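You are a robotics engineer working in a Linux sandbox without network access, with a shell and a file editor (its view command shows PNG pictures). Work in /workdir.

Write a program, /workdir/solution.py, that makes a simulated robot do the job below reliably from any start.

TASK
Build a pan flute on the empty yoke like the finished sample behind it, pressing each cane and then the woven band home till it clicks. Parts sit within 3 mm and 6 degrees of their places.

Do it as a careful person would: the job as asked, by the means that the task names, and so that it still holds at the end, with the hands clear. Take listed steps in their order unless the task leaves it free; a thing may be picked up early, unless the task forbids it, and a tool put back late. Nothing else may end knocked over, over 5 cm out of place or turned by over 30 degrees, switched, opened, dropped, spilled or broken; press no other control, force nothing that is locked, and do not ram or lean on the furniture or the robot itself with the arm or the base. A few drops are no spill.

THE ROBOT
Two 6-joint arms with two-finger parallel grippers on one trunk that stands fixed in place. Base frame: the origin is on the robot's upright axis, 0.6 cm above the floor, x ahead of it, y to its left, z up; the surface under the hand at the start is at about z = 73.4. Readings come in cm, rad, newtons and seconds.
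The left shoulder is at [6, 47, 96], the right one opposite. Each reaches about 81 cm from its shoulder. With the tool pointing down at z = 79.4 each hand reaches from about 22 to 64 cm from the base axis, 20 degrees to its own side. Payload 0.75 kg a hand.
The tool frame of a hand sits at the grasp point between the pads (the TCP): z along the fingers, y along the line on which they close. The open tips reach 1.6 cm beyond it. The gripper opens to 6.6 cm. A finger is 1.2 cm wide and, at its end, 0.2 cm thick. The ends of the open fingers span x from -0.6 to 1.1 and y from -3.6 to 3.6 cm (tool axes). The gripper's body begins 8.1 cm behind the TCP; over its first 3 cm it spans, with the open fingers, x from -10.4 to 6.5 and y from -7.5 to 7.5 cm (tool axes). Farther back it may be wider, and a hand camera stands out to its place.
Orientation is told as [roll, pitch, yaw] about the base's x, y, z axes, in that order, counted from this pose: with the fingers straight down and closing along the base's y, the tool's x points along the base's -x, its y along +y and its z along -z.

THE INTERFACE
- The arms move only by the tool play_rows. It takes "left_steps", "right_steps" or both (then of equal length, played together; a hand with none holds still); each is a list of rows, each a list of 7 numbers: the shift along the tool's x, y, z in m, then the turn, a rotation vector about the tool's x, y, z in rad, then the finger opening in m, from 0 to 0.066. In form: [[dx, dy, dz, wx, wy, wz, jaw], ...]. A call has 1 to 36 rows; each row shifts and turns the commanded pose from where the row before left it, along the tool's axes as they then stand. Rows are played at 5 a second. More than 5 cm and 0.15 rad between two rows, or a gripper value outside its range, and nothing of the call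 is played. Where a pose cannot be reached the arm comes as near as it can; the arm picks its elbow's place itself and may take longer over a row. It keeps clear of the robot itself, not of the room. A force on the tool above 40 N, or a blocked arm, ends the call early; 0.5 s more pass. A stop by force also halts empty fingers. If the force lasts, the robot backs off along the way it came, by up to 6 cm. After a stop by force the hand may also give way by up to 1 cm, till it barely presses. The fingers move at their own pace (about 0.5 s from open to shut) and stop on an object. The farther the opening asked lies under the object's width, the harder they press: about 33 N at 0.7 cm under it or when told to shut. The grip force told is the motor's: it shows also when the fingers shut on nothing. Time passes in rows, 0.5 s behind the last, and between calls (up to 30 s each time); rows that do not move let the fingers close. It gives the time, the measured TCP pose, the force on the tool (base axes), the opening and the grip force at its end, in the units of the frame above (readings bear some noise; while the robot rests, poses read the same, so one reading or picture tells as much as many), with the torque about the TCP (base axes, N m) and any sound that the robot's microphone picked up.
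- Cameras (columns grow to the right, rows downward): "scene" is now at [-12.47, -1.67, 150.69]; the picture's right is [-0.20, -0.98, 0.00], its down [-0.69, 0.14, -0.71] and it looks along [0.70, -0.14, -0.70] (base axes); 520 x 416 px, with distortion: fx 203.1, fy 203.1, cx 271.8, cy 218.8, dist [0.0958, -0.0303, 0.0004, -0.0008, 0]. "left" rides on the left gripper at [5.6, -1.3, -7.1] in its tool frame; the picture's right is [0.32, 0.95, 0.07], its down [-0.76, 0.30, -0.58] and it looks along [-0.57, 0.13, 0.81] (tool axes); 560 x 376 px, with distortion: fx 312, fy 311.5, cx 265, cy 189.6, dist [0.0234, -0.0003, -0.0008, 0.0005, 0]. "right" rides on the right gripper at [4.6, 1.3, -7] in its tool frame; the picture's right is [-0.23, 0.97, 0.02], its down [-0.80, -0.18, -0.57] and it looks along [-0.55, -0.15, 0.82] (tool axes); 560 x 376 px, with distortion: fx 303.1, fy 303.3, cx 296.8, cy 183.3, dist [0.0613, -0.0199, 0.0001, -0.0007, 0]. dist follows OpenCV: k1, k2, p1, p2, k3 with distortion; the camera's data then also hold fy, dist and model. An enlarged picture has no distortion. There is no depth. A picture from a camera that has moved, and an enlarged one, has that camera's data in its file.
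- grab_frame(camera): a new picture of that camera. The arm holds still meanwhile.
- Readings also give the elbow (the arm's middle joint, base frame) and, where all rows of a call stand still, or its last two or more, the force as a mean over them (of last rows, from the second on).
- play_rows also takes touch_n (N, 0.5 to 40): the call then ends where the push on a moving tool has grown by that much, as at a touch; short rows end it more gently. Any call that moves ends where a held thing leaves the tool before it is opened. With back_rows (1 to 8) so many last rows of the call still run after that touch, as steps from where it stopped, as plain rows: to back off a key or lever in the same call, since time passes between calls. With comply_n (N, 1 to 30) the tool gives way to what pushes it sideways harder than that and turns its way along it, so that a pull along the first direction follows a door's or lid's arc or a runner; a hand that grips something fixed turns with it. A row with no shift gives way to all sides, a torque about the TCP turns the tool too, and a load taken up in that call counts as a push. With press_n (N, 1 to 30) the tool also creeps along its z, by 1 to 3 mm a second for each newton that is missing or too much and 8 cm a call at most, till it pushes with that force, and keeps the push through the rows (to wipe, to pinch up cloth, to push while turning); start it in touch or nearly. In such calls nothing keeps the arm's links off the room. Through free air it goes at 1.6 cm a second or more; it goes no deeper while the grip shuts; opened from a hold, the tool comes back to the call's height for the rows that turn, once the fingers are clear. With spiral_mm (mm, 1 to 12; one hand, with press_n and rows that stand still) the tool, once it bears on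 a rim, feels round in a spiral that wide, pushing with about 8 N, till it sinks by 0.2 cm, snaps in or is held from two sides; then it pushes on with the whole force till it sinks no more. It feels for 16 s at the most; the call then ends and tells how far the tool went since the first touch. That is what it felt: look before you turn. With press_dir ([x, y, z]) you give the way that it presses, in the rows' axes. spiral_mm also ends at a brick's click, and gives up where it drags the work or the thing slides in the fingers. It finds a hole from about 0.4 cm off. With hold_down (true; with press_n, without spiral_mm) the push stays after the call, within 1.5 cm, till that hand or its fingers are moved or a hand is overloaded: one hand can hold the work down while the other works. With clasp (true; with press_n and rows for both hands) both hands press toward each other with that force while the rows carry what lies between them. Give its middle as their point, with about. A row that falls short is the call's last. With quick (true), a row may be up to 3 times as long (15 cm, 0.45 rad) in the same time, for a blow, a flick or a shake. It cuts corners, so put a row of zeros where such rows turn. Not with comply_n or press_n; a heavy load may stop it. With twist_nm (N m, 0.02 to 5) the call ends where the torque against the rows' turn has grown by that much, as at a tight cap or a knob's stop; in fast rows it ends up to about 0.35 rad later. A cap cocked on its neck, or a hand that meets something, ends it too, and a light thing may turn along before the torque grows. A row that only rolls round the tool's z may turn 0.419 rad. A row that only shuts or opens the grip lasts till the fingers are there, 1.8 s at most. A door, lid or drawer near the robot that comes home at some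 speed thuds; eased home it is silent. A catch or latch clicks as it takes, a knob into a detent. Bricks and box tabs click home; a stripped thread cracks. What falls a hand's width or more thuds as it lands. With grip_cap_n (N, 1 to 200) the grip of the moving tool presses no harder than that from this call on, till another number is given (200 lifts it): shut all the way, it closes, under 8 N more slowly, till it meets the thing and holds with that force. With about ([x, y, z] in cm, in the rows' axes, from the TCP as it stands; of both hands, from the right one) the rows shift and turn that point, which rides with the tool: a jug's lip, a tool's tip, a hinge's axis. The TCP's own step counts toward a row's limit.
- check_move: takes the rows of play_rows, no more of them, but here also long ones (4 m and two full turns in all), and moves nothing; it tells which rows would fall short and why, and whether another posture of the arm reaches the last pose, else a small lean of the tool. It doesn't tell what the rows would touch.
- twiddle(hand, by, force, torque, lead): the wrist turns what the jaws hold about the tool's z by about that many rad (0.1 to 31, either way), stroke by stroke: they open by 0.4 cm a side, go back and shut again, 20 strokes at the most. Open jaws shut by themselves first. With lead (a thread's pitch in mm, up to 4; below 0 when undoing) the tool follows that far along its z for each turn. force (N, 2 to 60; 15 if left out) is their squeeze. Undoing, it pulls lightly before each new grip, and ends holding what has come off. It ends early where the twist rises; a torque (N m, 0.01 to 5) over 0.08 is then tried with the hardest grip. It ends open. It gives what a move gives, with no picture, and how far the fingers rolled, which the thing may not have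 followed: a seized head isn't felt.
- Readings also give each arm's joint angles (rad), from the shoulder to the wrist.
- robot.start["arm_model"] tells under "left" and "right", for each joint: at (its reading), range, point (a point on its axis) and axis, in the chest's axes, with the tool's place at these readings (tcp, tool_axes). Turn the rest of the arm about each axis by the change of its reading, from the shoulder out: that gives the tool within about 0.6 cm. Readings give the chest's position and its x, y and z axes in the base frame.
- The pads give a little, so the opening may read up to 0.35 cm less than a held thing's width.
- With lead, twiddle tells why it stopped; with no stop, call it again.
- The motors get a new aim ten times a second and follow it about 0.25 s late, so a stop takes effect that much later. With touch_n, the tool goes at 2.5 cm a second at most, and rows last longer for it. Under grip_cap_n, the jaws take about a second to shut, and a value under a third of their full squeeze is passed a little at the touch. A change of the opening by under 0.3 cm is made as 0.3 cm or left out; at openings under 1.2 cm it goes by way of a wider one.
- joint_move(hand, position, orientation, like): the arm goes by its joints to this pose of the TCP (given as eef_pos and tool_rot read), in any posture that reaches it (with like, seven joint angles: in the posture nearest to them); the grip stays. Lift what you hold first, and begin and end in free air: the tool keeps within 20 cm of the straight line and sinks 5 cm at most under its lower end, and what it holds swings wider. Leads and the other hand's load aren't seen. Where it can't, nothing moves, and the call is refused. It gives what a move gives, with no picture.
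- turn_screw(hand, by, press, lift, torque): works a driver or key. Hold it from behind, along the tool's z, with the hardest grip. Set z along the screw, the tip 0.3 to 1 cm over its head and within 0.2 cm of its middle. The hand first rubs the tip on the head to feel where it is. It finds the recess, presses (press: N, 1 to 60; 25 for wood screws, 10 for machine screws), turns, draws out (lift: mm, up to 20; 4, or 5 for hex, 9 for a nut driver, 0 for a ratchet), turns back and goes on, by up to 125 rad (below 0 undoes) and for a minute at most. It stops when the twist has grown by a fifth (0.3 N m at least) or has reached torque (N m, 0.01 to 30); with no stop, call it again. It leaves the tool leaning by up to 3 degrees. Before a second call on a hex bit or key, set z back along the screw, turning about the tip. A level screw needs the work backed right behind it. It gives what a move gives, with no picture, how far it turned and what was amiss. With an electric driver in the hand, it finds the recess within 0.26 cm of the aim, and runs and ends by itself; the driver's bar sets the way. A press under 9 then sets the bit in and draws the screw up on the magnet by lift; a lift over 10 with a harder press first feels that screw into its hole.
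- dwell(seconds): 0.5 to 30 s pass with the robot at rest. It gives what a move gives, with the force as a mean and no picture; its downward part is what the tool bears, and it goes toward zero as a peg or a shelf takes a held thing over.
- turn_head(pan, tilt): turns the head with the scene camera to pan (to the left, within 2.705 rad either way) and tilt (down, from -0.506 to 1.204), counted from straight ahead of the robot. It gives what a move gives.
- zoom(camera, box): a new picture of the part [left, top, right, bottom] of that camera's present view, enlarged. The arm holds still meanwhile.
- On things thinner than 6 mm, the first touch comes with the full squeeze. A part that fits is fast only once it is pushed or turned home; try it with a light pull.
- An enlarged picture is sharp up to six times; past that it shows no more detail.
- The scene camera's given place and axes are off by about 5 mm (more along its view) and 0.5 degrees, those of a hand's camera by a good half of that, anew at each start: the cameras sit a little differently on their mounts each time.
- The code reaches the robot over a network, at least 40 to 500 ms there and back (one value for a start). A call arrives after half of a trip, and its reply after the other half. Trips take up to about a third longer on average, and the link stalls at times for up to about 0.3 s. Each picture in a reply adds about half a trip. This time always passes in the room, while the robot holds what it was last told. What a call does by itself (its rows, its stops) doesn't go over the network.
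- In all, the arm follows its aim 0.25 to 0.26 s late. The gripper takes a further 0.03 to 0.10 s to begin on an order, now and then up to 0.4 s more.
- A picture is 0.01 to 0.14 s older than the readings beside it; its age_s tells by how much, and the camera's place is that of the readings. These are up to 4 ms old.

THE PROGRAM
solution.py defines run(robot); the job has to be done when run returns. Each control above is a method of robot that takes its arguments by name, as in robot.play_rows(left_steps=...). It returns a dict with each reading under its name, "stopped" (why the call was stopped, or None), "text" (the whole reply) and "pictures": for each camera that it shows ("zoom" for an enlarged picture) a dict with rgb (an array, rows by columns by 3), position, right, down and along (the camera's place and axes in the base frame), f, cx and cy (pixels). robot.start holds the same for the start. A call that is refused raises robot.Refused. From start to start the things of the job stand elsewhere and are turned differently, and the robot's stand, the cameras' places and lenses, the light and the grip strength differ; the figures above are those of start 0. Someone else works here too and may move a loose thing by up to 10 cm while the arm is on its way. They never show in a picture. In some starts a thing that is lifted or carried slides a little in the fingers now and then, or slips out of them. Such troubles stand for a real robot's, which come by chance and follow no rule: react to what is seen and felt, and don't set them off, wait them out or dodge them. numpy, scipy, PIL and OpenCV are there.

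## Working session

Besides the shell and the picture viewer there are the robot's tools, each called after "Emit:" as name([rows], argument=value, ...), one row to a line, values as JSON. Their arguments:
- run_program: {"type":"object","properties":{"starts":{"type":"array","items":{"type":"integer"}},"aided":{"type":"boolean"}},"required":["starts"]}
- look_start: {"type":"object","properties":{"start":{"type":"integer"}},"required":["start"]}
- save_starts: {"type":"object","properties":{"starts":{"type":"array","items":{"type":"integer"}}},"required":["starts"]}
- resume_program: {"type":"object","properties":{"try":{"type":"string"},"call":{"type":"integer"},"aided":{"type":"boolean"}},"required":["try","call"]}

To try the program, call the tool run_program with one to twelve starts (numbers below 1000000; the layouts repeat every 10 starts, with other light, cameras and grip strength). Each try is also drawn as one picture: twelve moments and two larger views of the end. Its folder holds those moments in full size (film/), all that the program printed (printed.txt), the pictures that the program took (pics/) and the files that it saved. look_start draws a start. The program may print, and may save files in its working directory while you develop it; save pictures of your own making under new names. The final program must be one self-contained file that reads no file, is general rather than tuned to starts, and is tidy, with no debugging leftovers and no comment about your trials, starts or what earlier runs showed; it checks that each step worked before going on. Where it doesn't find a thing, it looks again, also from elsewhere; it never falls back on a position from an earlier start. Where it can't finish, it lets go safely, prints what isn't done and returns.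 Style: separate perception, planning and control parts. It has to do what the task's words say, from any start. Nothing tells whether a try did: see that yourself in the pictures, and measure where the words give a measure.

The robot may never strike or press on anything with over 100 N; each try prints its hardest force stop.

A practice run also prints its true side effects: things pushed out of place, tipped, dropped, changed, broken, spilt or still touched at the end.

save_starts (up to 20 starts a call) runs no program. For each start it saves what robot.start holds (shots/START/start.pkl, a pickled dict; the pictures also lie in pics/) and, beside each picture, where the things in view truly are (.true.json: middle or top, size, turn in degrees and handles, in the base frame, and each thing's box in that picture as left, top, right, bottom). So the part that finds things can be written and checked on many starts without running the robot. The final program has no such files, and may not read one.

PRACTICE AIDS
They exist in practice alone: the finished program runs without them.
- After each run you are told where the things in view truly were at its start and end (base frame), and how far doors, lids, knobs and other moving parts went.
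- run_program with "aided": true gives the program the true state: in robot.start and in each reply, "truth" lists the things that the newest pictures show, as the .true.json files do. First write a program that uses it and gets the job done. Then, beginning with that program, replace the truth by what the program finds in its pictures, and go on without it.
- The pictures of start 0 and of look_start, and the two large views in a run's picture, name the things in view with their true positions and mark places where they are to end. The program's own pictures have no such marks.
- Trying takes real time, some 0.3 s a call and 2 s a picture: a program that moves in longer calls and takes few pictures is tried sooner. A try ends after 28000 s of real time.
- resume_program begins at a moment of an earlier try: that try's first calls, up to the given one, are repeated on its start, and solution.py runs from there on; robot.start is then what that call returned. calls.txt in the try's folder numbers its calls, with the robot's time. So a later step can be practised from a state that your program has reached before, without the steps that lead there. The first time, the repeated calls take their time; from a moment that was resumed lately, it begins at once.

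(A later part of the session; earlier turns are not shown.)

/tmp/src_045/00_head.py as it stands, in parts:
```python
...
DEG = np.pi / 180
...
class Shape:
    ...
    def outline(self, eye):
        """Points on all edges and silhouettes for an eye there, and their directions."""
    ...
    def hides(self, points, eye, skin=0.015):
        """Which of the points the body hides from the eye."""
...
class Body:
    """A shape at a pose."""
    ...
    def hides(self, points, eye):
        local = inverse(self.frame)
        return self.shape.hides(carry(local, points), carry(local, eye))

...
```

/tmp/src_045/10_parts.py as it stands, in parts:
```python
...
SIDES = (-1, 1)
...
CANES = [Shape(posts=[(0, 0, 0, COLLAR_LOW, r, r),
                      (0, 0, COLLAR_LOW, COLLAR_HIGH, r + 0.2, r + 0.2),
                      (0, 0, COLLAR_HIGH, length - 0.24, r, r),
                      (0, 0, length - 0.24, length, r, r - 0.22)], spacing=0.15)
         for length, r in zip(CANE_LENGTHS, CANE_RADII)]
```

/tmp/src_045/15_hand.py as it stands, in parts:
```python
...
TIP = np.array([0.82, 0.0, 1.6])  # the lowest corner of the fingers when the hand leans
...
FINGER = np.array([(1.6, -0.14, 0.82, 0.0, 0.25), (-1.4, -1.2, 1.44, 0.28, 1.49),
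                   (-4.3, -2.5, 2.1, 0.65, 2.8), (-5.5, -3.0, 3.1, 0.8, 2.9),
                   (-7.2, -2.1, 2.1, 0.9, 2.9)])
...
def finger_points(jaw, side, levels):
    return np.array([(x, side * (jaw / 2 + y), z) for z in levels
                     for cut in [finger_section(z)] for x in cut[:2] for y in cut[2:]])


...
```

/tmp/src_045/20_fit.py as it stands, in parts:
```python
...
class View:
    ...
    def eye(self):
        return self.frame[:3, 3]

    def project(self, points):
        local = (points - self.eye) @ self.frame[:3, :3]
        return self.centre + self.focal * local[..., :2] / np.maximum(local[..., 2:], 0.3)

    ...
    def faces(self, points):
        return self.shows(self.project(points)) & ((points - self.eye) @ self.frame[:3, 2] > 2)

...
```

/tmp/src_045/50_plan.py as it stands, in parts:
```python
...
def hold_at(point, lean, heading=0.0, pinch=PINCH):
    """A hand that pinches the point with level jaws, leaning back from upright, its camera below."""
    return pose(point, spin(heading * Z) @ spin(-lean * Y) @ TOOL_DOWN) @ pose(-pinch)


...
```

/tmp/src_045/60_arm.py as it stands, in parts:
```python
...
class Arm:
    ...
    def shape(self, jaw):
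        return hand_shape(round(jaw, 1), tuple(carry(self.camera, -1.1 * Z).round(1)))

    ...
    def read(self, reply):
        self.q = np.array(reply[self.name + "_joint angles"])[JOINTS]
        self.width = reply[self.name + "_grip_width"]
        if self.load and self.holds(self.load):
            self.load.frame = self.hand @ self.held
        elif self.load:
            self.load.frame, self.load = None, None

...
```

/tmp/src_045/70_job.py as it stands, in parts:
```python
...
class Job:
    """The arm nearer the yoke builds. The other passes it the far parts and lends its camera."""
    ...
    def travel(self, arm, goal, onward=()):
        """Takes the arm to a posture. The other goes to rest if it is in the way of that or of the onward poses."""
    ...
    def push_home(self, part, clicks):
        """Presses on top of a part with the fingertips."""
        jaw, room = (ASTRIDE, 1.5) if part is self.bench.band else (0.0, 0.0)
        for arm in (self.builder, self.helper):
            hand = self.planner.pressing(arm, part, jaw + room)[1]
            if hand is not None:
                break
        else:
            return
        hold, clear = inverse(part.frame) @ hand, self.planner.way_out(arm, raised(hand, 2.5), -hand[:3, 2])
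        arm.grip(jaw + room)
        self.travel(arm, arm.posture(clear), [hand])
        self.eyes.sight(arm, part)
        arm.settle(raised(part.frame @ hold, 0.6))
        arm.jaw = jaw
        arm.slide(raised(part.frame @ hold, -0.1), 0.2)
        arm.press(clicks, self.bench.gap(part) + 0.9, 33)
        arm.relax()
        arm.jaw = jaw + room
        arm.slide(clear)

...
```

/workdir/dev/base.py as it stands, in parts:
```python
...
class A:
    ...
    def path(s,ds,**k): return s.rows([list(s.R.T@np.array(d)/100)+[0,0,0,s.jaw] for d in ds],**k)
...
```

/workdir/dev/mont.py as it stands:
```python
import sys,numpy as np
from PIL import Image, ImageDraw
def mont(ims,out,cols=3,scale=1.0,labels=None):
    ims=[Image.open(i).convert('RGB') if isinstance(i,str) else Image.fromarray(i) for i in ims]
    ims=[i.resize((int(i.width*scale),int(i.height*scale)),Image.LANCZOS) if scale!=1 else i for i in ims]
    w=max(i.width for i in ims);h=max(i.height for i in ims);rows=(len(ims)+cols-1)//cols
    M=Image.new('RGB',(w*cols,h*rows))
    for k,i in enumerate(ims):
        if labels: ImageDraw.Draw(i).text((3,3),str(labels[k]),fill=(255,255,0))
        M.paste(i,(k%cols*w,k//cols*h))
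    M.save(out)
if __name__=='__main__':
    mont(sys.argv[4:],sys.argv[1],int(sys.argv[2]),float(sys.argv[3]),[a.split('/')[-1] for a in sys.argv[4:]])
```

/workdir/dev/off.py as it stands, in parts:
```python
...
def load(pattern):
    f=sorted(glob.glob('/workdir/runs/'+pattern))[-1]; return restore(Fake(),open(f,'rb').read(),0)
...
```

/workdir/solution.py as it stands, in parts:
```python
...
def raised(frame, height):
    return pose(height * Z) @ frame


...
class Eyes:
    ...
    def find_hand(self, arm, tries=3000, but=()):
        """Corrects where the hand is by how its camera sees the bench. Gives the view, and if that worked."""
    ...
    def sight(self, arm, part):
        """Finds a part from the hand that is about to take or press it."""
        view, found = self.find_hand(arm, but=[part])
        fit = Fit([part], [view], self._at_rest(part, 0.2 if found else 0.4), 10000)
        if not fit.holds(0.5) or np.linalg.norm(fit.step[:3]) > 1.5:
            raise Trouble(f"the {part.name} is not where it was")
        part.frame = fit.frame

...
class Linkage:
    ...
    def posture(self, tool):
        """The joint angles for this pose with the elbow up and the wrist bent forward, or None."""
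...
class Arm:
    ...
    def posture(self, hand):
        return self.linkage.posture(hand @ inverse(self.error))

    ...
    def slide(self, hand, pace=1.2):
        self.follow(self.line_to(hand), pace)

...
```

Emit:
run_program(starts=[186,187,188,189,190,191,192,193,194,195,196,197])

```text
start 186: the program ran to its end; ended at 824 s after 443 calls; force stops 0; side effects: none; picture: runs/045_start186/film.png
truly, at the start (base frame, cm): red-banded cane middle [57.1, 15.9, 81.9], turned -88.0 degrees; orange-banded cane middle [58.6, -35.5, 81.0], turned -88.0 degrees; yellow-banded cane middle [56.9, 21.1, 80.2], turned -88.0 degrees; green-banded cane middle [58.4, -30.3, 79.8], turned -88.0 degrees; teal-banded cane middle [57.2, 10.7, 79.2], turned -88.0 degrees; blue-banded cane middle [56.8, 26.1, 78.6], turned -86.0 degrees; purple-banded cane middle [58.7, -40.7, 78.0], turned -88.0 degrees; woven band middle [49.7, -28.7, 74.0], turned -102.0 degrees; flute yoke middle [56.8, -8.5, 77.9], turned -88.0 degrees; comb frame middle [57.8, 95.0, 79.0], turned -88.0 degrees; crown board middle [39.9, 102.0, 74.4], turned -88.0 degrees
truly, at the end (base frame, cm): red-banded cane middle [56.5, -2.2, 82.3], turned 169.0 degrees; orange-banded cane middle [56.6, -4.6, 81.4], turned -84.0 degrees; yellow-banded cane middle [56.7, -6.9, 80.6], turned 126.0 degrees; green-banded cane middle [56.7, -9.1, 80.2], turned -85.0 degrees; teal-banded cane middle [56.8, -11.2, 79.6], turned 167.0 degrees; blue-banded cane middle [56.9, -13.2, 79.0], turned 134.0 degrees; purple-banded cane middle [56.9, -15.2, 78.4], turned -71.0 degrees; woven band middle [56.7, -8.6, 79.3], turned -88.0 degrees
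Trying again, as the band is not where it was.
The pan flute is built.

start 187: the program ran to its end; ended at 859 s after 412 calls; force stops 0; side effects: none; picture: runs/045_start187/film.png
truly, at the start (base frame, cm): red-banded cane middle [54.0, 7.9, 82.6], turned -88.0 degrees; orange-banded cane middle [55.4, -38.3, 81.7], turned -88.0 degrees; yellow-banded cane middle [54.1, 2.7, 80.9], turned -88.0 degrees; green-banded cane middle [55.8, -48.7, 80.5], turned -88.0 degrees; teal-banded cane middle [53.8, 13.1, 79.9], turned -88.0 degrees; blue-banded cane middle [55.6, -43.5, 79.3], turned -88.0 degrees; purple-banded cane middle [53.6, 18.3, 78.7], turned -88.0 degrees; woven band middle [45.4, -26.0, 74.7], turned -88.0 degrees; flute yoke middle [53.7, -16.5, 78.6], turned -88.0 degrees
truly, at the end (base frame, cm): red-banded cane middle [53.5, -10.2, 83.0], turned 138.0 degrees; orange-banded cane middle [53.6, -12.6, 82.1], turned 77.0 degrees; yellow-banded cane middle [53.6, -14.9, 81.3], turned -14.0 degrees; green-banded cane middle [53.7, -17.1, 80.9], turned -73.0 degrees; teal-banded cane middle [53.8, -19.2, 80.3], turned -101.0 degrees; blue-banded cane middle [53.8, -21.2, 79.7], turned 79.0 degrees; purple-banded cane middle [53.9, -23.2, 79.1], turned -105.0 degrees; woven band middle [53.7, -16.6, 80.0], turned -88.0 degrees; flute yoke middle [53.7, -16.6, 78.6], turned -88.0 degrees
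The pan flute is built.

start 188: the program ran to its end; ended at 751 s after 412 calls; force stops 0; side effects: none; picture: runs/045_start188/film.png
truly, at the start (base frame, cm): red-banded cane middle [57.0, -29.5, 82.1], turned -85.0 degrees; orange-banded cane middle [51.4, 32.1, 81.2], turned -85.0 degrees; yellow-banded cane middle [51.9, 26.9, 80.4], turned -85.0 degrees; green-banded cane middle [56.6, -24.3, 80.0], turned -85.0 degrees; teal-banded cane middle [52.4, 21.7, 79.4], turned -85.0 degrees; blue-banded cane middle [57.5, -34.6, 78.8], turned -85.0 degrees; purple-banded cane middle [52.8, 16.6, 78.2], turned -85.0 degrees; woven band middle [41.5, -13.3, 74.2], turned -110.0 degrees; flute yoke middle [53.6, -2.7, 78.1], turned -85.0 degrees
truly, at the end (base frame, cm): red-banded cane middle [53.0, 3.7, 82.5], turned -96.0 degrees; orange-banded cane middle [53.2, 1.3, 81.6], turned -23.0 degrees; yellow-banded cane middle [53.4, -1.0, 80.8], turned -109.0 degrees; green-banded cane middle [53.6, -3.1, 80.4], turned 34.0 degrees; teal-banded cane middle [53.8, -5.3, 79.8], turned -101.0 degrees; blue-banded cane middle [54.0, -7.3, 79.2], turned -76.0 degrees; purple-banded cane middle [54.1, -9.2, 78.6], turned -102.0 degrees; woven band middle [53.6, -2.7, 79.5], turned -85.0 degrees
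The pan flute is built.

start 189: the program ran to its end; ended at 1145 s after 460 calls; force stops 0; side effects: none; picture: runs/045_start189/film.png
truly, at the start (base frame, cm): red-banded cane middle [60.4, -27.7, 83.7], turned -87.0 degrees; orange-banded cane middle [57.4, 23.6, 82.8], turned -87.0 degrees; yellow-banded cane middle [60.7, -32.9, 82.0], turned -87.0 degrees; green-banded cane middle [56.8, 34.0, 81.6], turned -87.0 degrees; teal-banded cane middle [57.1, 28.8, 80.9], turned -87.0 degrees; blue-banded cane middle [57.7, 18.4, 80.3], turned -87.0 degrees; purple-banded cane middle [60.1, -22.5, 79.8], turned -87.0 degrees; woven band middle [49.6, -25.1, 75.7], turned -88.0 degrees; flute yoke middle [57.8, -0.8, 79.6], turned -87.0 degrees
truly, at the end (base frame, cm): red-banded cane middle [57.4, 5.5, 84.1], turned 23.0 degrees; orange-banded cane middle [57.5, 3.2, 83.2], turned 149.0 degrees; yellow-banded cane middle [57.7, 0.9, 82.4], turned 48.0 degrees; green-banded cane middle [57.8, -1.3, 82.0], turned -106.0 degrees; teal-banded cane middle [57.9, -3.4, 81.3], turned -114.0 degrees; blue-banded cane middle [58.0, -5.5, 80.7], turned -113.0 degrees; purple-banded cane middle [58.2, -7.4, 80.2], turned -76.0 degrees; woven band middle [57.8, -0.8, 81.0], turned -87.0 degrees
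The pan flute is built.

start 190: the program ran to its end; ended at 704 s after 392 calls; force stops 0; side effects: none; picture: runs/045_start190/film.png
truly, at the start (base frame, cm): red-banded cane middle [52.4, 9.4, 83.0], turned -91.0 degrees; orange-banded cane middle [52.5, 19.8, 82.1], turned -91.0 degrees; yellow-banded cane middle [52.0, -36.8, 81.3], turned -91.0 degrees; green-banded cane middle [51.9, -42.0, 80.9], turned -91.0 degrees; teal-banded cane middle [52.5, 14.6, 80.2], turned -91.0 degrees; blue-banded cane middle [51.9, -47.2, 79.6], turned -91.0 degrees; purple-banded cane middle [52.4, 4.2, 79.1], turned -91.0 degrees; woven band middle [34.4, -28.9, 75.0], turned 87.0 degrees; comb frame middle [56.2, 88.4, 80.0], turned -91.0 degrees; crown board middle [38.6, 96.1, 75.4], turned -91.0 degrees; foundation frame middle [56.3, 93.4, 80.0], turned -91.0 degrees; flute yoke middle [51.2, -15.0, 78.9], turned -91.0 degrees; comb frame middle [56.4, 98.4, 80.0], turned -91.0 degrees
truly, at the end (base frame, cm): red-banded cane middle [51.3, -8.7, 83.4], turned -64.0 degrees; orange-banded cane middle [51.2, -11.1, 82.5], turned 17.0 degrees; yellow-banded cane middle [51.2, -13.3, 81.7], turned 70.0 degrees; green-banded cane middle [51.2, -15.5, 81.3], turned 74.0 degrees; teal-banded cane middle [51.1, -17.7, 80.6], turned -108.0 degrees; blue-banded cane middle [51.1, -19.7, 80.0], turned 89.0 degrees; purple-banded cane middle [51.1, -21.7, 79.5], turned -20.0 degrees; woven band middle [51.2, -15.1, 80.3], turned -91.0 degrees; flute yoke middle [51.2, -15.1, 78.9], turned -91.0 degrees
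The pan flute is built.

start 191: the program ran to its end; ended at 715 s after 410 calls; force stops 0; side effects: none; picture: runs/045_start191/film.png
truly, at the start (base frame, cm): red-banded cane middle [54.2, -40.6, 83.1], turned -89.0 degrees; orange-banded cane middle [53.0, 10.8, 82.2], turned -89.0 degrees; yellow-banded cane middle [52.7, 21.2, 81.4], turned -89.0 degrees; green-banded cane middle [54.1, -35.4, 81.0], turned -89.0 degrees; teal-banded cane middle [53.1, 5.6, 80.3], turned -89.0 degrees; blue-banded cane middle [52.9, 16.0, 79.7], turned -89.0 degrees; purple-banded cane middle [54.3, -45.8, 79.2], turned -89.0 degrees; woven band middle [41.9, -25.1, 75.1], turned -70.0 degrees; flute yoke middle [52.6, -13.6, 79.0], turned -89.0 degrees
truly, at the end (base frame, cm): red-banded cane middle [52.4, -7.3, 83.5], turned -83.0 degrees; orange-banded cane middle [52.4, -9.6, 82.6], turned -44.0 degrees; yellow-banded cane middle [52.5, -11.9, 81.8], turned 46.0 degrees; green-banded cane middle [52.5, -14.1, 81.4], turned 77.0 degrees; teal-banded cane middle [52.6, -16.2, 80.7], turned -50.0 degrees; blue-banded cane middle [52.6, -18.3, 80.1], turned -103.0 degrees; purple-banded cane middle [52.7, -20.2, 79.6], turned 80.0 degrees; woven band middle [52.5, -13.6, 80.5], turned -89.0 degrees
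The pan flute is built.

start 192: the program ran to its end; ended at 682 s after 374 calls; force stops 0; side effects: none; picture: runs/045_start192/film.png
truly, at the start (base frame, cm): red-banded cane middle [53.9, 7.1, 82.8], turned -88.0 degrees; orange-banded cane middle [55.8, -44.3, 81.9], turned -88.0 degrees; yellow-banded cane middle [53.5, 17.5, 81.1], turned -88.0 degrees; green-banded cane middle [54.1, 1.9, 80.7], turned -88.0 degrees; teal-banded cane middle [55.6, -39.1, 80.0], turned -88.0 degrees; blue-banded cane middle [56.0, -49.5, 79.4], turned -88.0 degrees; purple-banded cane middle [53.7, 12.3, 78.9], turned -88.0 degrees; woven band middle [35.0, -27.3, 74.8], turned -77.0 degrees; flute yoke middle [53.8, -17.4, 78.7], turned -88.0 degrees
truly, at the end (base frame, cm): red-banded cane middle [53.6, -11.0, 83.2], turned 155.0 degrees; orange-banded cane middle [53.7, -13.3, 82.3], turned -68.0 degrees; yellow-banded cane middle [53.7, -15.6, 81.5], turned 20.0 degrees; green-banded cane middle [53.8, -17.8, 81.1], turned -13.0 degrees; teal-banded cane middle [53.9, -19.9, 80.4], turned 77.0 degrees; blue-banded cane middle [54.0, -22.0, 79.8], turned -73.0 degrees; purple-banded cane middle [54.0, -23.9, 79.3], turned 15.0 degrees; woven band middle [53.8, -17.3, 80.2], turned -88.0 degrees; flute yoke middle [53.8, -17.3, 78.7], turned -88.0 degrees
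The pan flute is built.

start 193: the program ran to its end; ended at 1105 s after 491 calls; force stops 0; side effects: none; picture: runs/045_start193/film.png
truly, at the start (base frame, cm): red-banded cane middle [54.1, -19.5, 83.3], turned -90.0 degrees; orange-banded cane middle [53.8, 26.7, 82.4], turned -90.0 degrees; yellow-banded cane middle [53.8, 37.1, 81.6], turned -90.0 degrees; green-banded cane middle [54.1, -24.7, 81.2], turned -90.0 degrees; teal-banded cane middle [53.8, 21.5, 80.5], turned -90.0 degrees; blue-banded cane middle [53.8, 31.9, 79.9], turned -90.0 degrees; purple-banded cane middle [54.1, -29.9, 79.4], turned -90.0 degrees; woven band middle [42.4, -23.7, 75.3], turned -90.0 degrees; flute yoke middle [53.0, 2.3, 79.2], turned -90.0 degrees
truly, at the end (base frame, cm): red-banded cane middle [53.0, 8.7, 83.7], turned -63.0 degrees; orange-banded cane middle [53.0, 6.3, 82.8], turned -66.0 degrees; yellow-banded cane middle [53.0, 4.0, 82.0], turned -88.0 degrees; green-banded cane middle [53.0, 1.8, 81.6], turned -59.0 degrees; teal-banded cane middle [53.0, -0.3, 80.9], turned 163.0 degrees; blue-banded cane middle [53.0, -2.3, 80.3], turned -168.0 degrees; purple-banded cane middle [53.0, -4.3, 79.8], turned -37.0 degrees; woven band middle [53.0, 2.3, 80.7], turned -90.0 degrees
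Trying again, as the purple cane is not where it was.
The pan flute is built.

start 194: the program ran to its end; ended at 1122 s after 477 calls; force stops 0; side effects: none; picture: runs/045_start194/film.png
truly, at the start (base frame, cm): red-banded cane middle [56.6, -26.5, 83.1], turned -89.0 degrees; orange-banded cane middle [55.8, 24.8, 82.2], turned -89.0 degrees; yellow-banded cane middle [56.7, -31.7, 81.4], turned -89.0 degrees; green-banded cane middle [55.9, 14.5, 81.0], turned -89.0 degrees; teal-banded cane middle [55.9, 19.6, 80.4], turned -89.0 degrees; blue-banded cane middle [56.7, -36.9, 79.8], turned -89.0 degrees; purple-banded cane middle [55.7, 30.0, 79.2], turned -89.0 degrees; woven band middle [45.6, -17.7, 75.2], turned -53.0 degrees; comb frame middle [57.6, 98.8, 80.2], turned -89.0 degrees; foundation frame middle [57.5, 103.8, 80.2], turned -89.0 degrees; crown board middle [39.8, 106.0, 75.6], turned -89.0 degrees; comb frame middle [57.5, 108.8, 80.2], turned -89.0 degrees
truly, at the end (base frame, cm): red-banded cane middle [55.1, 1.5, 83.5], turned 26.0 degrees; orange-banded cane middle [55.1, -0.8, 82.6], turned 154.0 degrees; yellow-banded cane middle [55.2, -3.1, 81.8], turned 52.0 degrees; green-banded cane middle [55.2, -5.3, 81.4], turned 124.0 degrees; teal-banded cane middle [55.2, -7.4, 80.8], turned 117.0 degrees; blue-banded cane middle [55.3, -9.5, 80.2], turned -76.0 degrees; purple-banded cane middle [55.3, -11.4, 79.6], turned -113.0 degrees; woven band middle [55.2, -4.8, 80.5], turned -89.0 degrees
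The pan flute is built.

start 195: the program ran to its end; ended at 900 s after 469 calls; force stops 0; side effects: none; picture: runs/045_start195/film.png
truly, at the start (base frame, cm): red-banded cane middle [56.6, 15.1, 83.0], turned -90.0 degrees; orange-banded cane middle [56.6, 25.5, 82.1], turned -90.0 degrees; yellow-banded cane middle [56.6, 20.3, 81.3], turned -90.0 degrees; green-banded cane middle [56.5, 30.7, 80.9], turned -90.0 degrees; teal-banded cane middle [56.7, -31.1, 80.2], turned -90.0 degrees; blue-banded cane middle [56.7, -25.9, 79.6], turned -90.0 degrees; purple-banded cane middle [56.7, -36.3, 79.1], turned -90.0 degrees; woven band middle [34.4, -18.1, 75.0], turned -131.0 degrees; flute yoke middle [55.6, -4.1, 78.9], turned -90.0 degrees; comb frame middle [59.4, 99.4, 80.0], turned -90.0 degrees
truly, at the end (base frame, cm): red-banded cane middle [55.7, 2.2, 83.4], turned 109.0 degrees; orange-banded cane middle [55.7, -0.1, 82.5], turned 125.0 degrees; yellow-banded cane middle [55.7, -2.4, 81.7], turned 95.0 degrees; green-banded cane middle [55.7, -4.6, 81.3], turned 90.0 degrees; teal-banded cane middle [55.7, -6.7, 80.6], turned -87.0 degrees; blue-banded cane middle [55.6, -8.8, 80.0], turned 34.0 degrees; purple-banded cane middle [55.6, -10.7, 79.5], turned -77.0 degrees; woven band middle [55.7, -4.1, 80.3], turned -90.0 degrees
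The pan flute is built.

start 196: the program ran to its end; ended at 766 s after 463 calls; force stops 0; side effects: none; picture: runs/045_start196/film.png
truly, at the start (base frame, cm): red-banded cane middle [57.1, 15.9, 81.8], turned -88.0 degrees; orange-banded cane middle [58.6, -35.5, 80.9], turned -88.0 degrees; yellow-banded cane middle [56.9, 21.1, 80.1], turned -88.0 degrees; green-banded cane middle [58.4, -30.3, 79.7], turned -88.0 degrees; teal-banded cane middle [57.2, 10.7, 79.1], turned -88.0 degrees; blue-banded cane middle [56.8, 26.1, 78.5], turned -86.0 degrees; purple-banded cane middle [58.7, -40.7, 77.9], turned -88.0 degrees; woven band middle [49.7, -28.7, 73.9], turned -102.0 degrees; flute yoke middle [56.8, -8.5, 77.8], turned -88.0 degrees
truly, at the end (base frame, cm): red-banded cane middle [56.6, -2.2, 82.2], turned 174.0 degrees; orange-banded cane middle [56.6, -4.6, 81.3], turned -84.0 degrees; yellow-banded cane middle [56.7, -6.8, 80.5], turned 128.0 degrees; green-banded cane middle [56.8, -9.0, 80.1], turned -82.0 degrees; teal-banded cane middle [56.8, -11.1, 79.5], turned 157.0 degrees; blue-banded cane middle [56.9, -13.2, 78.9], turned 135.0 degrees; purple-banded cane middle [56.9, -15.1, 78.3], turned -70.0 degrees; woven band middle [56.7, -8.5, 79.2], turned -88.0 degrees
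The pan flute is built.

start 197: the program ran to its end; ended at 792 s after 429 calls; force stops 0; side effects: none; picture: runs/045_start197/film.png
truly, at the start (base frame, cm): red-banded cane middle [54.0, 7.9, 83.2], turned -88.0 degrees; orange-banded cane middle [55.4, -38.3, 82.3], turned -88.0 degrees; yellow-banded cane middle [54.1, 2.7, 81.5], turned -88.0 degrees; green-banded cane middle [55.8, -48.7, 81.1], turned -88.0 degrees; teal-banded cane middle [53.8, 13.1, 80.4], turned -88.0 degrees; blue-banded cane middle [55.6, -43.5, 79.8], turned -88.0 degrees; purple-banded cane middle [53.6, 18.3, 79.3], turned -88.0 degrees; woven band middle [45.4, -26.0, 75.2], turned -88.0 degrees; flute yoke middle [53.7, -16.5, 79.1], turned -88.0 degrees
truly, at the end (base frame, cm): red-banded cane middle [53.5, -10.1, 83.6], turned 153.0 degrees; orange-banded cane middle [53.6, -12.5, 82.7], turned 77.0 degrees; yellow-banded cane middle [53.7, -14.8, 81.9], turned -24.0 degrees; green-banded cane middle [53.7, -17.0, 81.5], turned -73.0 degrees; teal-banded cane middle [53.8, -19.1, 80.8], turned -101.0 degrees; blue-banded cane middle [53.9, -21.1, 80.2], turned 80.0 degrees; purple-banded cane middle [53.9, -23.1, 79.7], turned -105.0 degrees; woven band middle [53.7, -16.5, 80.6], turned -88.0 degrees; flute yoke middle [53.7, -16.5, 79.1], turned -88.0 degrees
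The pan flute is built.
```

```bash
cd /workdir; cat > /tmp/t14.py <<'E'
import re,glob,os,sys
d='runs/'+sys.argv[1]
calls=[l.split() for l in open(d+'/calls.txt') if re.match(r'\s*\d+',l)]
fs=sorted((f for f in glob.glob(d+'/pics/*.png') if '/000_' not in f),key=lambda f:int(os.path.basename(f).split('_')[0]))
pic={}; k=0
for c in calls:
    if c[3].startswith(('zoom','grab')): pic[int(c[0])]=fs[k]; k+=1
jm=[int(c[0]) for c in calls if c[3].startswith('joint_move')]
n=jm[2]
for c in calls[n-24:n+14]: print(c[0],c[1],c[3][:4],os.path.basename(pic.get(int(c[0]),'')),end=' | ')
print()
E
python3 /tmp/t14.py 045_start193; python3 /tmp/t14.py 045_start186
```

```text
79 163.4 play  | 80 165.4 play  | 81 170.1 play  | 82 170.4 zoom 104_zoom.png | 83 170.9 zoom 105_zoom.png | 84 173.5 play  | 85 174.9 play  | 86 176.4 play  | 87 178.4 play  | 88 180.4 play  | 89 181.7 play  | 90 182.9 play  | 91 184.9 play  | 92 185.2 zoom 115_zoom.png | 93 185.7 zoom 116_zoom.png | 94 188.3 play  | 95 191.2 play  | 96 191.5 grab 120_left.png | 97 193.2 play  | 98 194.7 play  | 99 195.9 play  | 100 197.1 play  | 101 202.0 play  | 102 203.0 join  | 103 207.2 play  | 104 208.3 join  | 105 208.6 zoom 130_zoom.png | 106 209.1 zoom 131_zoom.png | 107 209.8 zoom 132_zoom.png | 108 210.4 zoom 133_zoom.png | 109 211.1 zoom 134_zoom.png | 110 211.7 zoom 135_zoom.png | 111 212.3 zoom 136_zoom.png | 112 213.0 zoom 137_zoom.png | 113 213.6 zoom 139_zoom.png | 114 218.4 play  | 115 218.7 grab 141_right.png | 116 219.7 zoom 142_zoom.png | 
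353 671.6 play  | 354 673.4 play  | 355 676.2 play  | 356 676.5 zoom 401_zoom.png | 357 677.0 zoom 402_zoom.png | 358 679.8 play  | 359 681.1 play  | 360 682.5 play  | 361 684.5 play  | 362 686.5 play  | 363 687.7 play  | 364 689.1 play  | 365 691.1 play  | 366 691.4 zoom 412_zoom.png | 367 691.9 zoom 413_zoom.png | 368 694.3 play  | 369 696.9 play  | 370 697.2 grab 416_right.png | 371 699.5 play  | 372 700.7 play  | 373 701.9 play  | 374 703.2 play  | 375 707.9 play  | 376 708.9 join  | 377 713.9 play  | 378 714.9 join  | 379 715.2 zoom 425_zoom.png | 380 715.8 zoom 426_zoom.png | 381 716.6 zoom 428_zoom.png | 382 717.4 zoom 429_zoom.png | 383 721.0 play  | 384 726.2 play  | 385 726.5 grab 432_right.png | 386 729.9 play  | 387 731.2 play  | 388 732.9 play  | 389 734.4 play  | 390 736.0 play  | 
```

```bash
cd /workdir && A=runs/045_start193/pics; B=runs/045_start186/pics; ls $A | grep png | awk -F_ '$1>=128 && $1<=175' | tr '\n' ' '; python3 dev/mont.py /tmp/m.png 3 0.7 $A/120_left.png $A/137_zoom.png $A/141_right.png $B/416_right.png $B/426_zoom.png $B/432_right.png
```

```text
130_zoom.png 131_zoom.png 132_zoom.png 133_zoom.png 134_zoom.png 135_zoom.png 136_zoom.png 137_zoom.png 139_zoom.png 141_right.png 142_zoom.png 143_zoom.png 147_left.png 160_zoom.png 161_zoom.png 165_left.png 174_zoom.png 175_zoom.png 
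```

View /tmp/m.png

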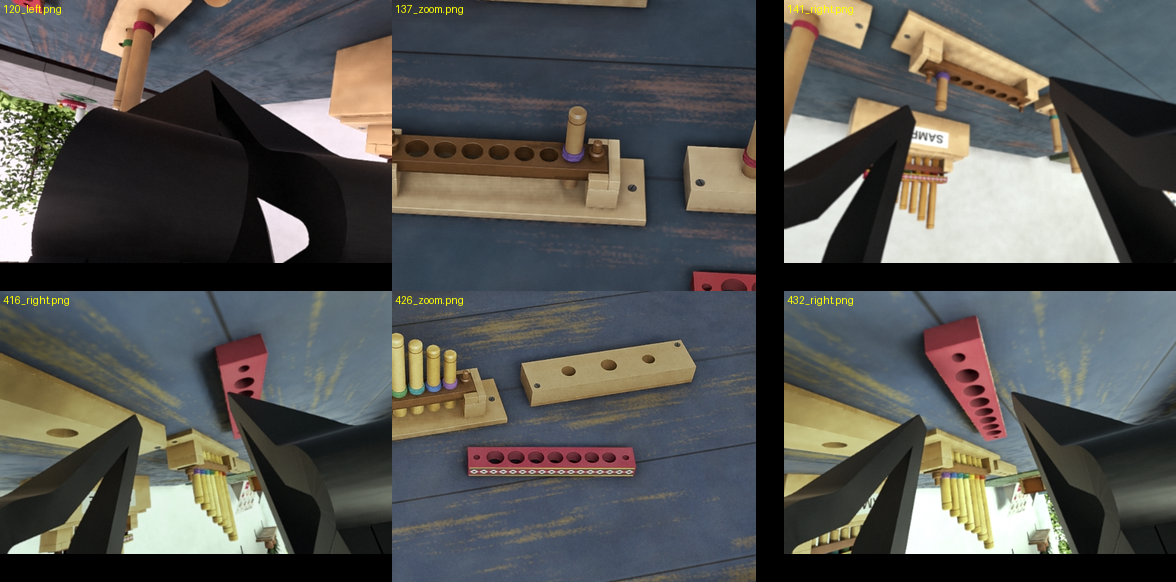

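```bash
cd /workdir; for d in runs/04[234]_*; do grep -A7 "> push_home.*cane" $d/dbg.txt | grep "find_hand\|sight" | sed "s/^\[[0-9]*\] *fit //; s/step//; s/ \+/ /g" | cut -d']' -f1-3 | paste - - | sed "s|^|${d#runs/} |"; done | cut -c1-170 | head -24
```

```text
042_start150 33 find_hand 11 sup [0.85] [303] [ 0.24 -0.16 0.19	34 sight red cane 1 sup [0.87] [121] [-0.06 -0.02 0.15
042_start152 35 find_hand 11 sup [0.84] [275] [ 0.04 -0. 0.08	36 sight red cane 1 sup [0.88] [165] [-0.08 0.03 -0.07
042_start152 172 find_hand 11 sup [0.74] [985] [ 0.17 -0.02 -0.03	173 sight purple cane 1 sup [0.8] [113] [-0. -0.02 0.03
042_start153 84 find_hand 11 sup [0.8] [998] [ 0.29 0.01 -0.02	85 sight yellow cane 1 sup [0.89] [134] [-0.03 -0.01 0.02
042_start155 35 find_hand 11 sup [0.81] [590] [ 0.22 -0.08 0.03	36 sight purple cane 1 sup [0.87] [77] [-0.12 0.1 0.1 
042_start156 38 find_hand 11 sup [0.71] [711] [-0.02 0.17 -0.14	39 sight red cane 1 sup [0.86] [123] [-0.1 -0.16 0.21
042_start156 66 find_hand 11 sup [0.74] [667] [ 0.03 0.15 -0.07	67 sight orange cane 1 sup [0.87] [123] [-0.12 -0.1 0.1 
042_start158 60 find_hand 11 sup [0.79] [930] [ 0.17 0.07 -0.04	61 sight orange cane 1 sup [0.89] [133] [-0.08 -0.04 0.08
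042_start160 163 find_hand 11 sup [0.68] [602] [-0.09 0.05 -0.03	164 sight purple cane 1 sup [0.72] [78] [ 0.03 0.04 -0.02
043_start162 56 find_hand 11 sup [0.78] [744] [ 0.02 -0.12 -0.06	57 sight orange cane 1 sup [0.85] [95] [-0.06 0.1 0.01
043_start162 87 find_hand 11 sup [0.89] [380] [0.24 0.06 0.04	88 sight yellow cane 1 sup [0.9] [126] [0.03 0.02 0.03
043_start162 134 find_hand 11 sup [0.73] [503] [ 0.03 -0.12 0.01	135 sight teal cane 1 sup [0.75] [84] [-0. 0.11 -0.06
043_start164 63 find_hand 11 sup [0.82] [912] [ 0.19 -0.01 -0.02	64 sight orange cane 1 sup [0.89] [132] [-0.08 -0.02 0.05
043_start164 184 find_hand 11 sup [0.73] [918] [0.17 0.09 0.07	185 sight purple cane 1 sup [0.85] [137] [-0.04 -0.06 0.06
043_start165 119 find_hand 11 sup [0.8] [736] [0.19 0.12 0.05	120 sight green cane 1 sup [0.88] [105] [-0.08 -0.03 0.05
043_start166 56 find_hand 11 sup [0.8] [692] [ 0.02 0.09 -0.07	57 sight orange cane 1 sup [0.84] [98] [-0.04 0.02 0.02
043_start166 98 find_hand 11 sup [0.89] [323] [0.13 0.1 0.12	99 sight yellow cane 1 sup [0.9] [129] [-0.03 -0.01 0.03
043_start166 198 find_hand 11 sup [0.72] [824] [0.08 0. 0.09	199 sight purple cane 1 sup [0.74] [82] [-0. 0.03 0.01
043_start168 104 find_hand 11 sup [0.79] [620] [ 0.06 -0.03 0.12	105 sight green cane 1 sup [0.88] [100] [-0.03 0.01 0.01
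043_start168 154 find_hand 11 sup [0.75] [589] [ 0.02 -0.03 0.05	155 sight blue cane 1 sup [0.79] [79] [-0.02 -0.01 0.01
043_start169 175 find_hand 11 sup [0.7] [922] [ 0.09 0.1 -0.05	176 sight purple cane 1 sup [0.88] [98] [-0.03 -0.13 0.12
043_start170 54 find_hand 11 sup [0.8] [132] [0.08 0. 0.24	55 sight orange cane 1 sup [0.89] [113] [-0.04 -0.02 0.08
043_start171 139 find_hand 11 sup [0.72] [674] [ 0.14 0.13 -0.04	140 sight blue cane 1 sup [0.7] [111] [ 0.07 0.29 -0.15
043_start172 38 find_hand 11 sup [0.84] [196] [-0.25 -0.26 0.04	39 sight red cane 1 sup [0.87] [112] [ 0.08 0.08 -0.09
```

```bash
cd /workdir && cat > /tmp/t15.py <<'E'
exec(open('/workdir/dev/tools.py').read())
np.set_printoptions(precision=0,suppress=True)
class R:
    Refused=KeyError
    def __init__(s,f): s.start=pickle.load(open(f,'rb'))
rows=[];C={}
for f in glob.glob('/workdir/shots/*/start.pkl'):
    job=Job(R(f))
    for arm in job.arms:
        v=job.eyes.whole[arm.name]; v.frame=arm.camera; rows.append(v.project(TIP))
        for side in SIDES:
            for levels in itertools.pairwise(FINGER[:4,0]):
                cv2.fillConvexPoly(v.blind,cv2.convexHull(np.int32(v.project(finger_points(0,side,levels)))),1)
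        v.blind=cv2.dilate(v.blind,np.ones((9,9),np.uint8))
        cane=Body(CANES[6],np.eye(4))
        for h in (2.5,1.2,0.9):
            for lean in (30,45,60,70):
                v.frame=hold_at((8.7+h)*Z,lean*DEG,0,TIP)@arm.camera
                p=cane.shape.outline(v.eye)[0]; p=p[v.faces(p)]; C.setdefault((h,lean),[]).append((~cane.hides(p,v.eye)).sum() if len(p) else 0)
print(len(rows),np.percentile(rows,[0,2,10,50,90,100],axis=0).T)
for k,v in C.items(): print(k,np.percentile(v,[0,2,10,50]),'share<40: %.2f'%np.mean(np.array(v)<40))
E
python3 /tmp/t15.py
```

```text
320 [[233. 244. 256. 280. 304. 326.]
 [100. 108. 120. 141. 163. 185.]]
(2.5, 30) [ 71.  84.  94. 140.] share<40: 0.00
(2.5, 45) [54. 64. 71. 88.] share<40: 0.00
(2.5, 60) [37. 54. 60. 73.] share<40: 0.01
(2.5, 70) [32. 50. 56. 67.] share<40: 0.01
(1.2, 30) [ 87.  99. 117. 186.] share<40: 0.00
(1.2, 45) [ 73.  80.  87. 112.] share<40: 0.00
(1.2, 60) [65. 70. 76. 89.] share<40: 0.00
(1.2, 70) [61. 66. 73. 86.] share<40: 0.00
(0.9, 30) [ 91. 106. 127. 196.] share<40: 0.00
(0.9, 45) [ 77.  84.  91. 124.] share<40: 0.00
(0.9, 60) [69. 74. 80. 93.] share<40: 0.00
(0.9, 70) [65. 71. 76. 91.] share<40: 0.00
```

```bash
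cd /workdir && python3 - <<'E'
def sub(p,a,b):
    s=open(p).read(); assert s.count(a)==1,(p,a); open(p,'w').write(s.replace(a,b))
sub('src/70_job.py','''        self.travel(arm, arm.posture(clear), [hand])
        self.eyes.sight(arm, part)
''','''        self.travel(arm, arm.posture(clear), [hand])
        self.eyes.find_hand(arm, but=[part])
        arm.slide(raised(hand, 1.2))
        self.eyes.sight(arm, part)
''')
E
cat src/*.py > solution.py; python3 dev/lint.py; python3 -m py_compile solution.py && md5sum solution.py
```

```text
1789 lines; >100: 90 >110: 32 >120: 0
62b3a1462b716d6051f1ca406b4a21f4  solution.py
```

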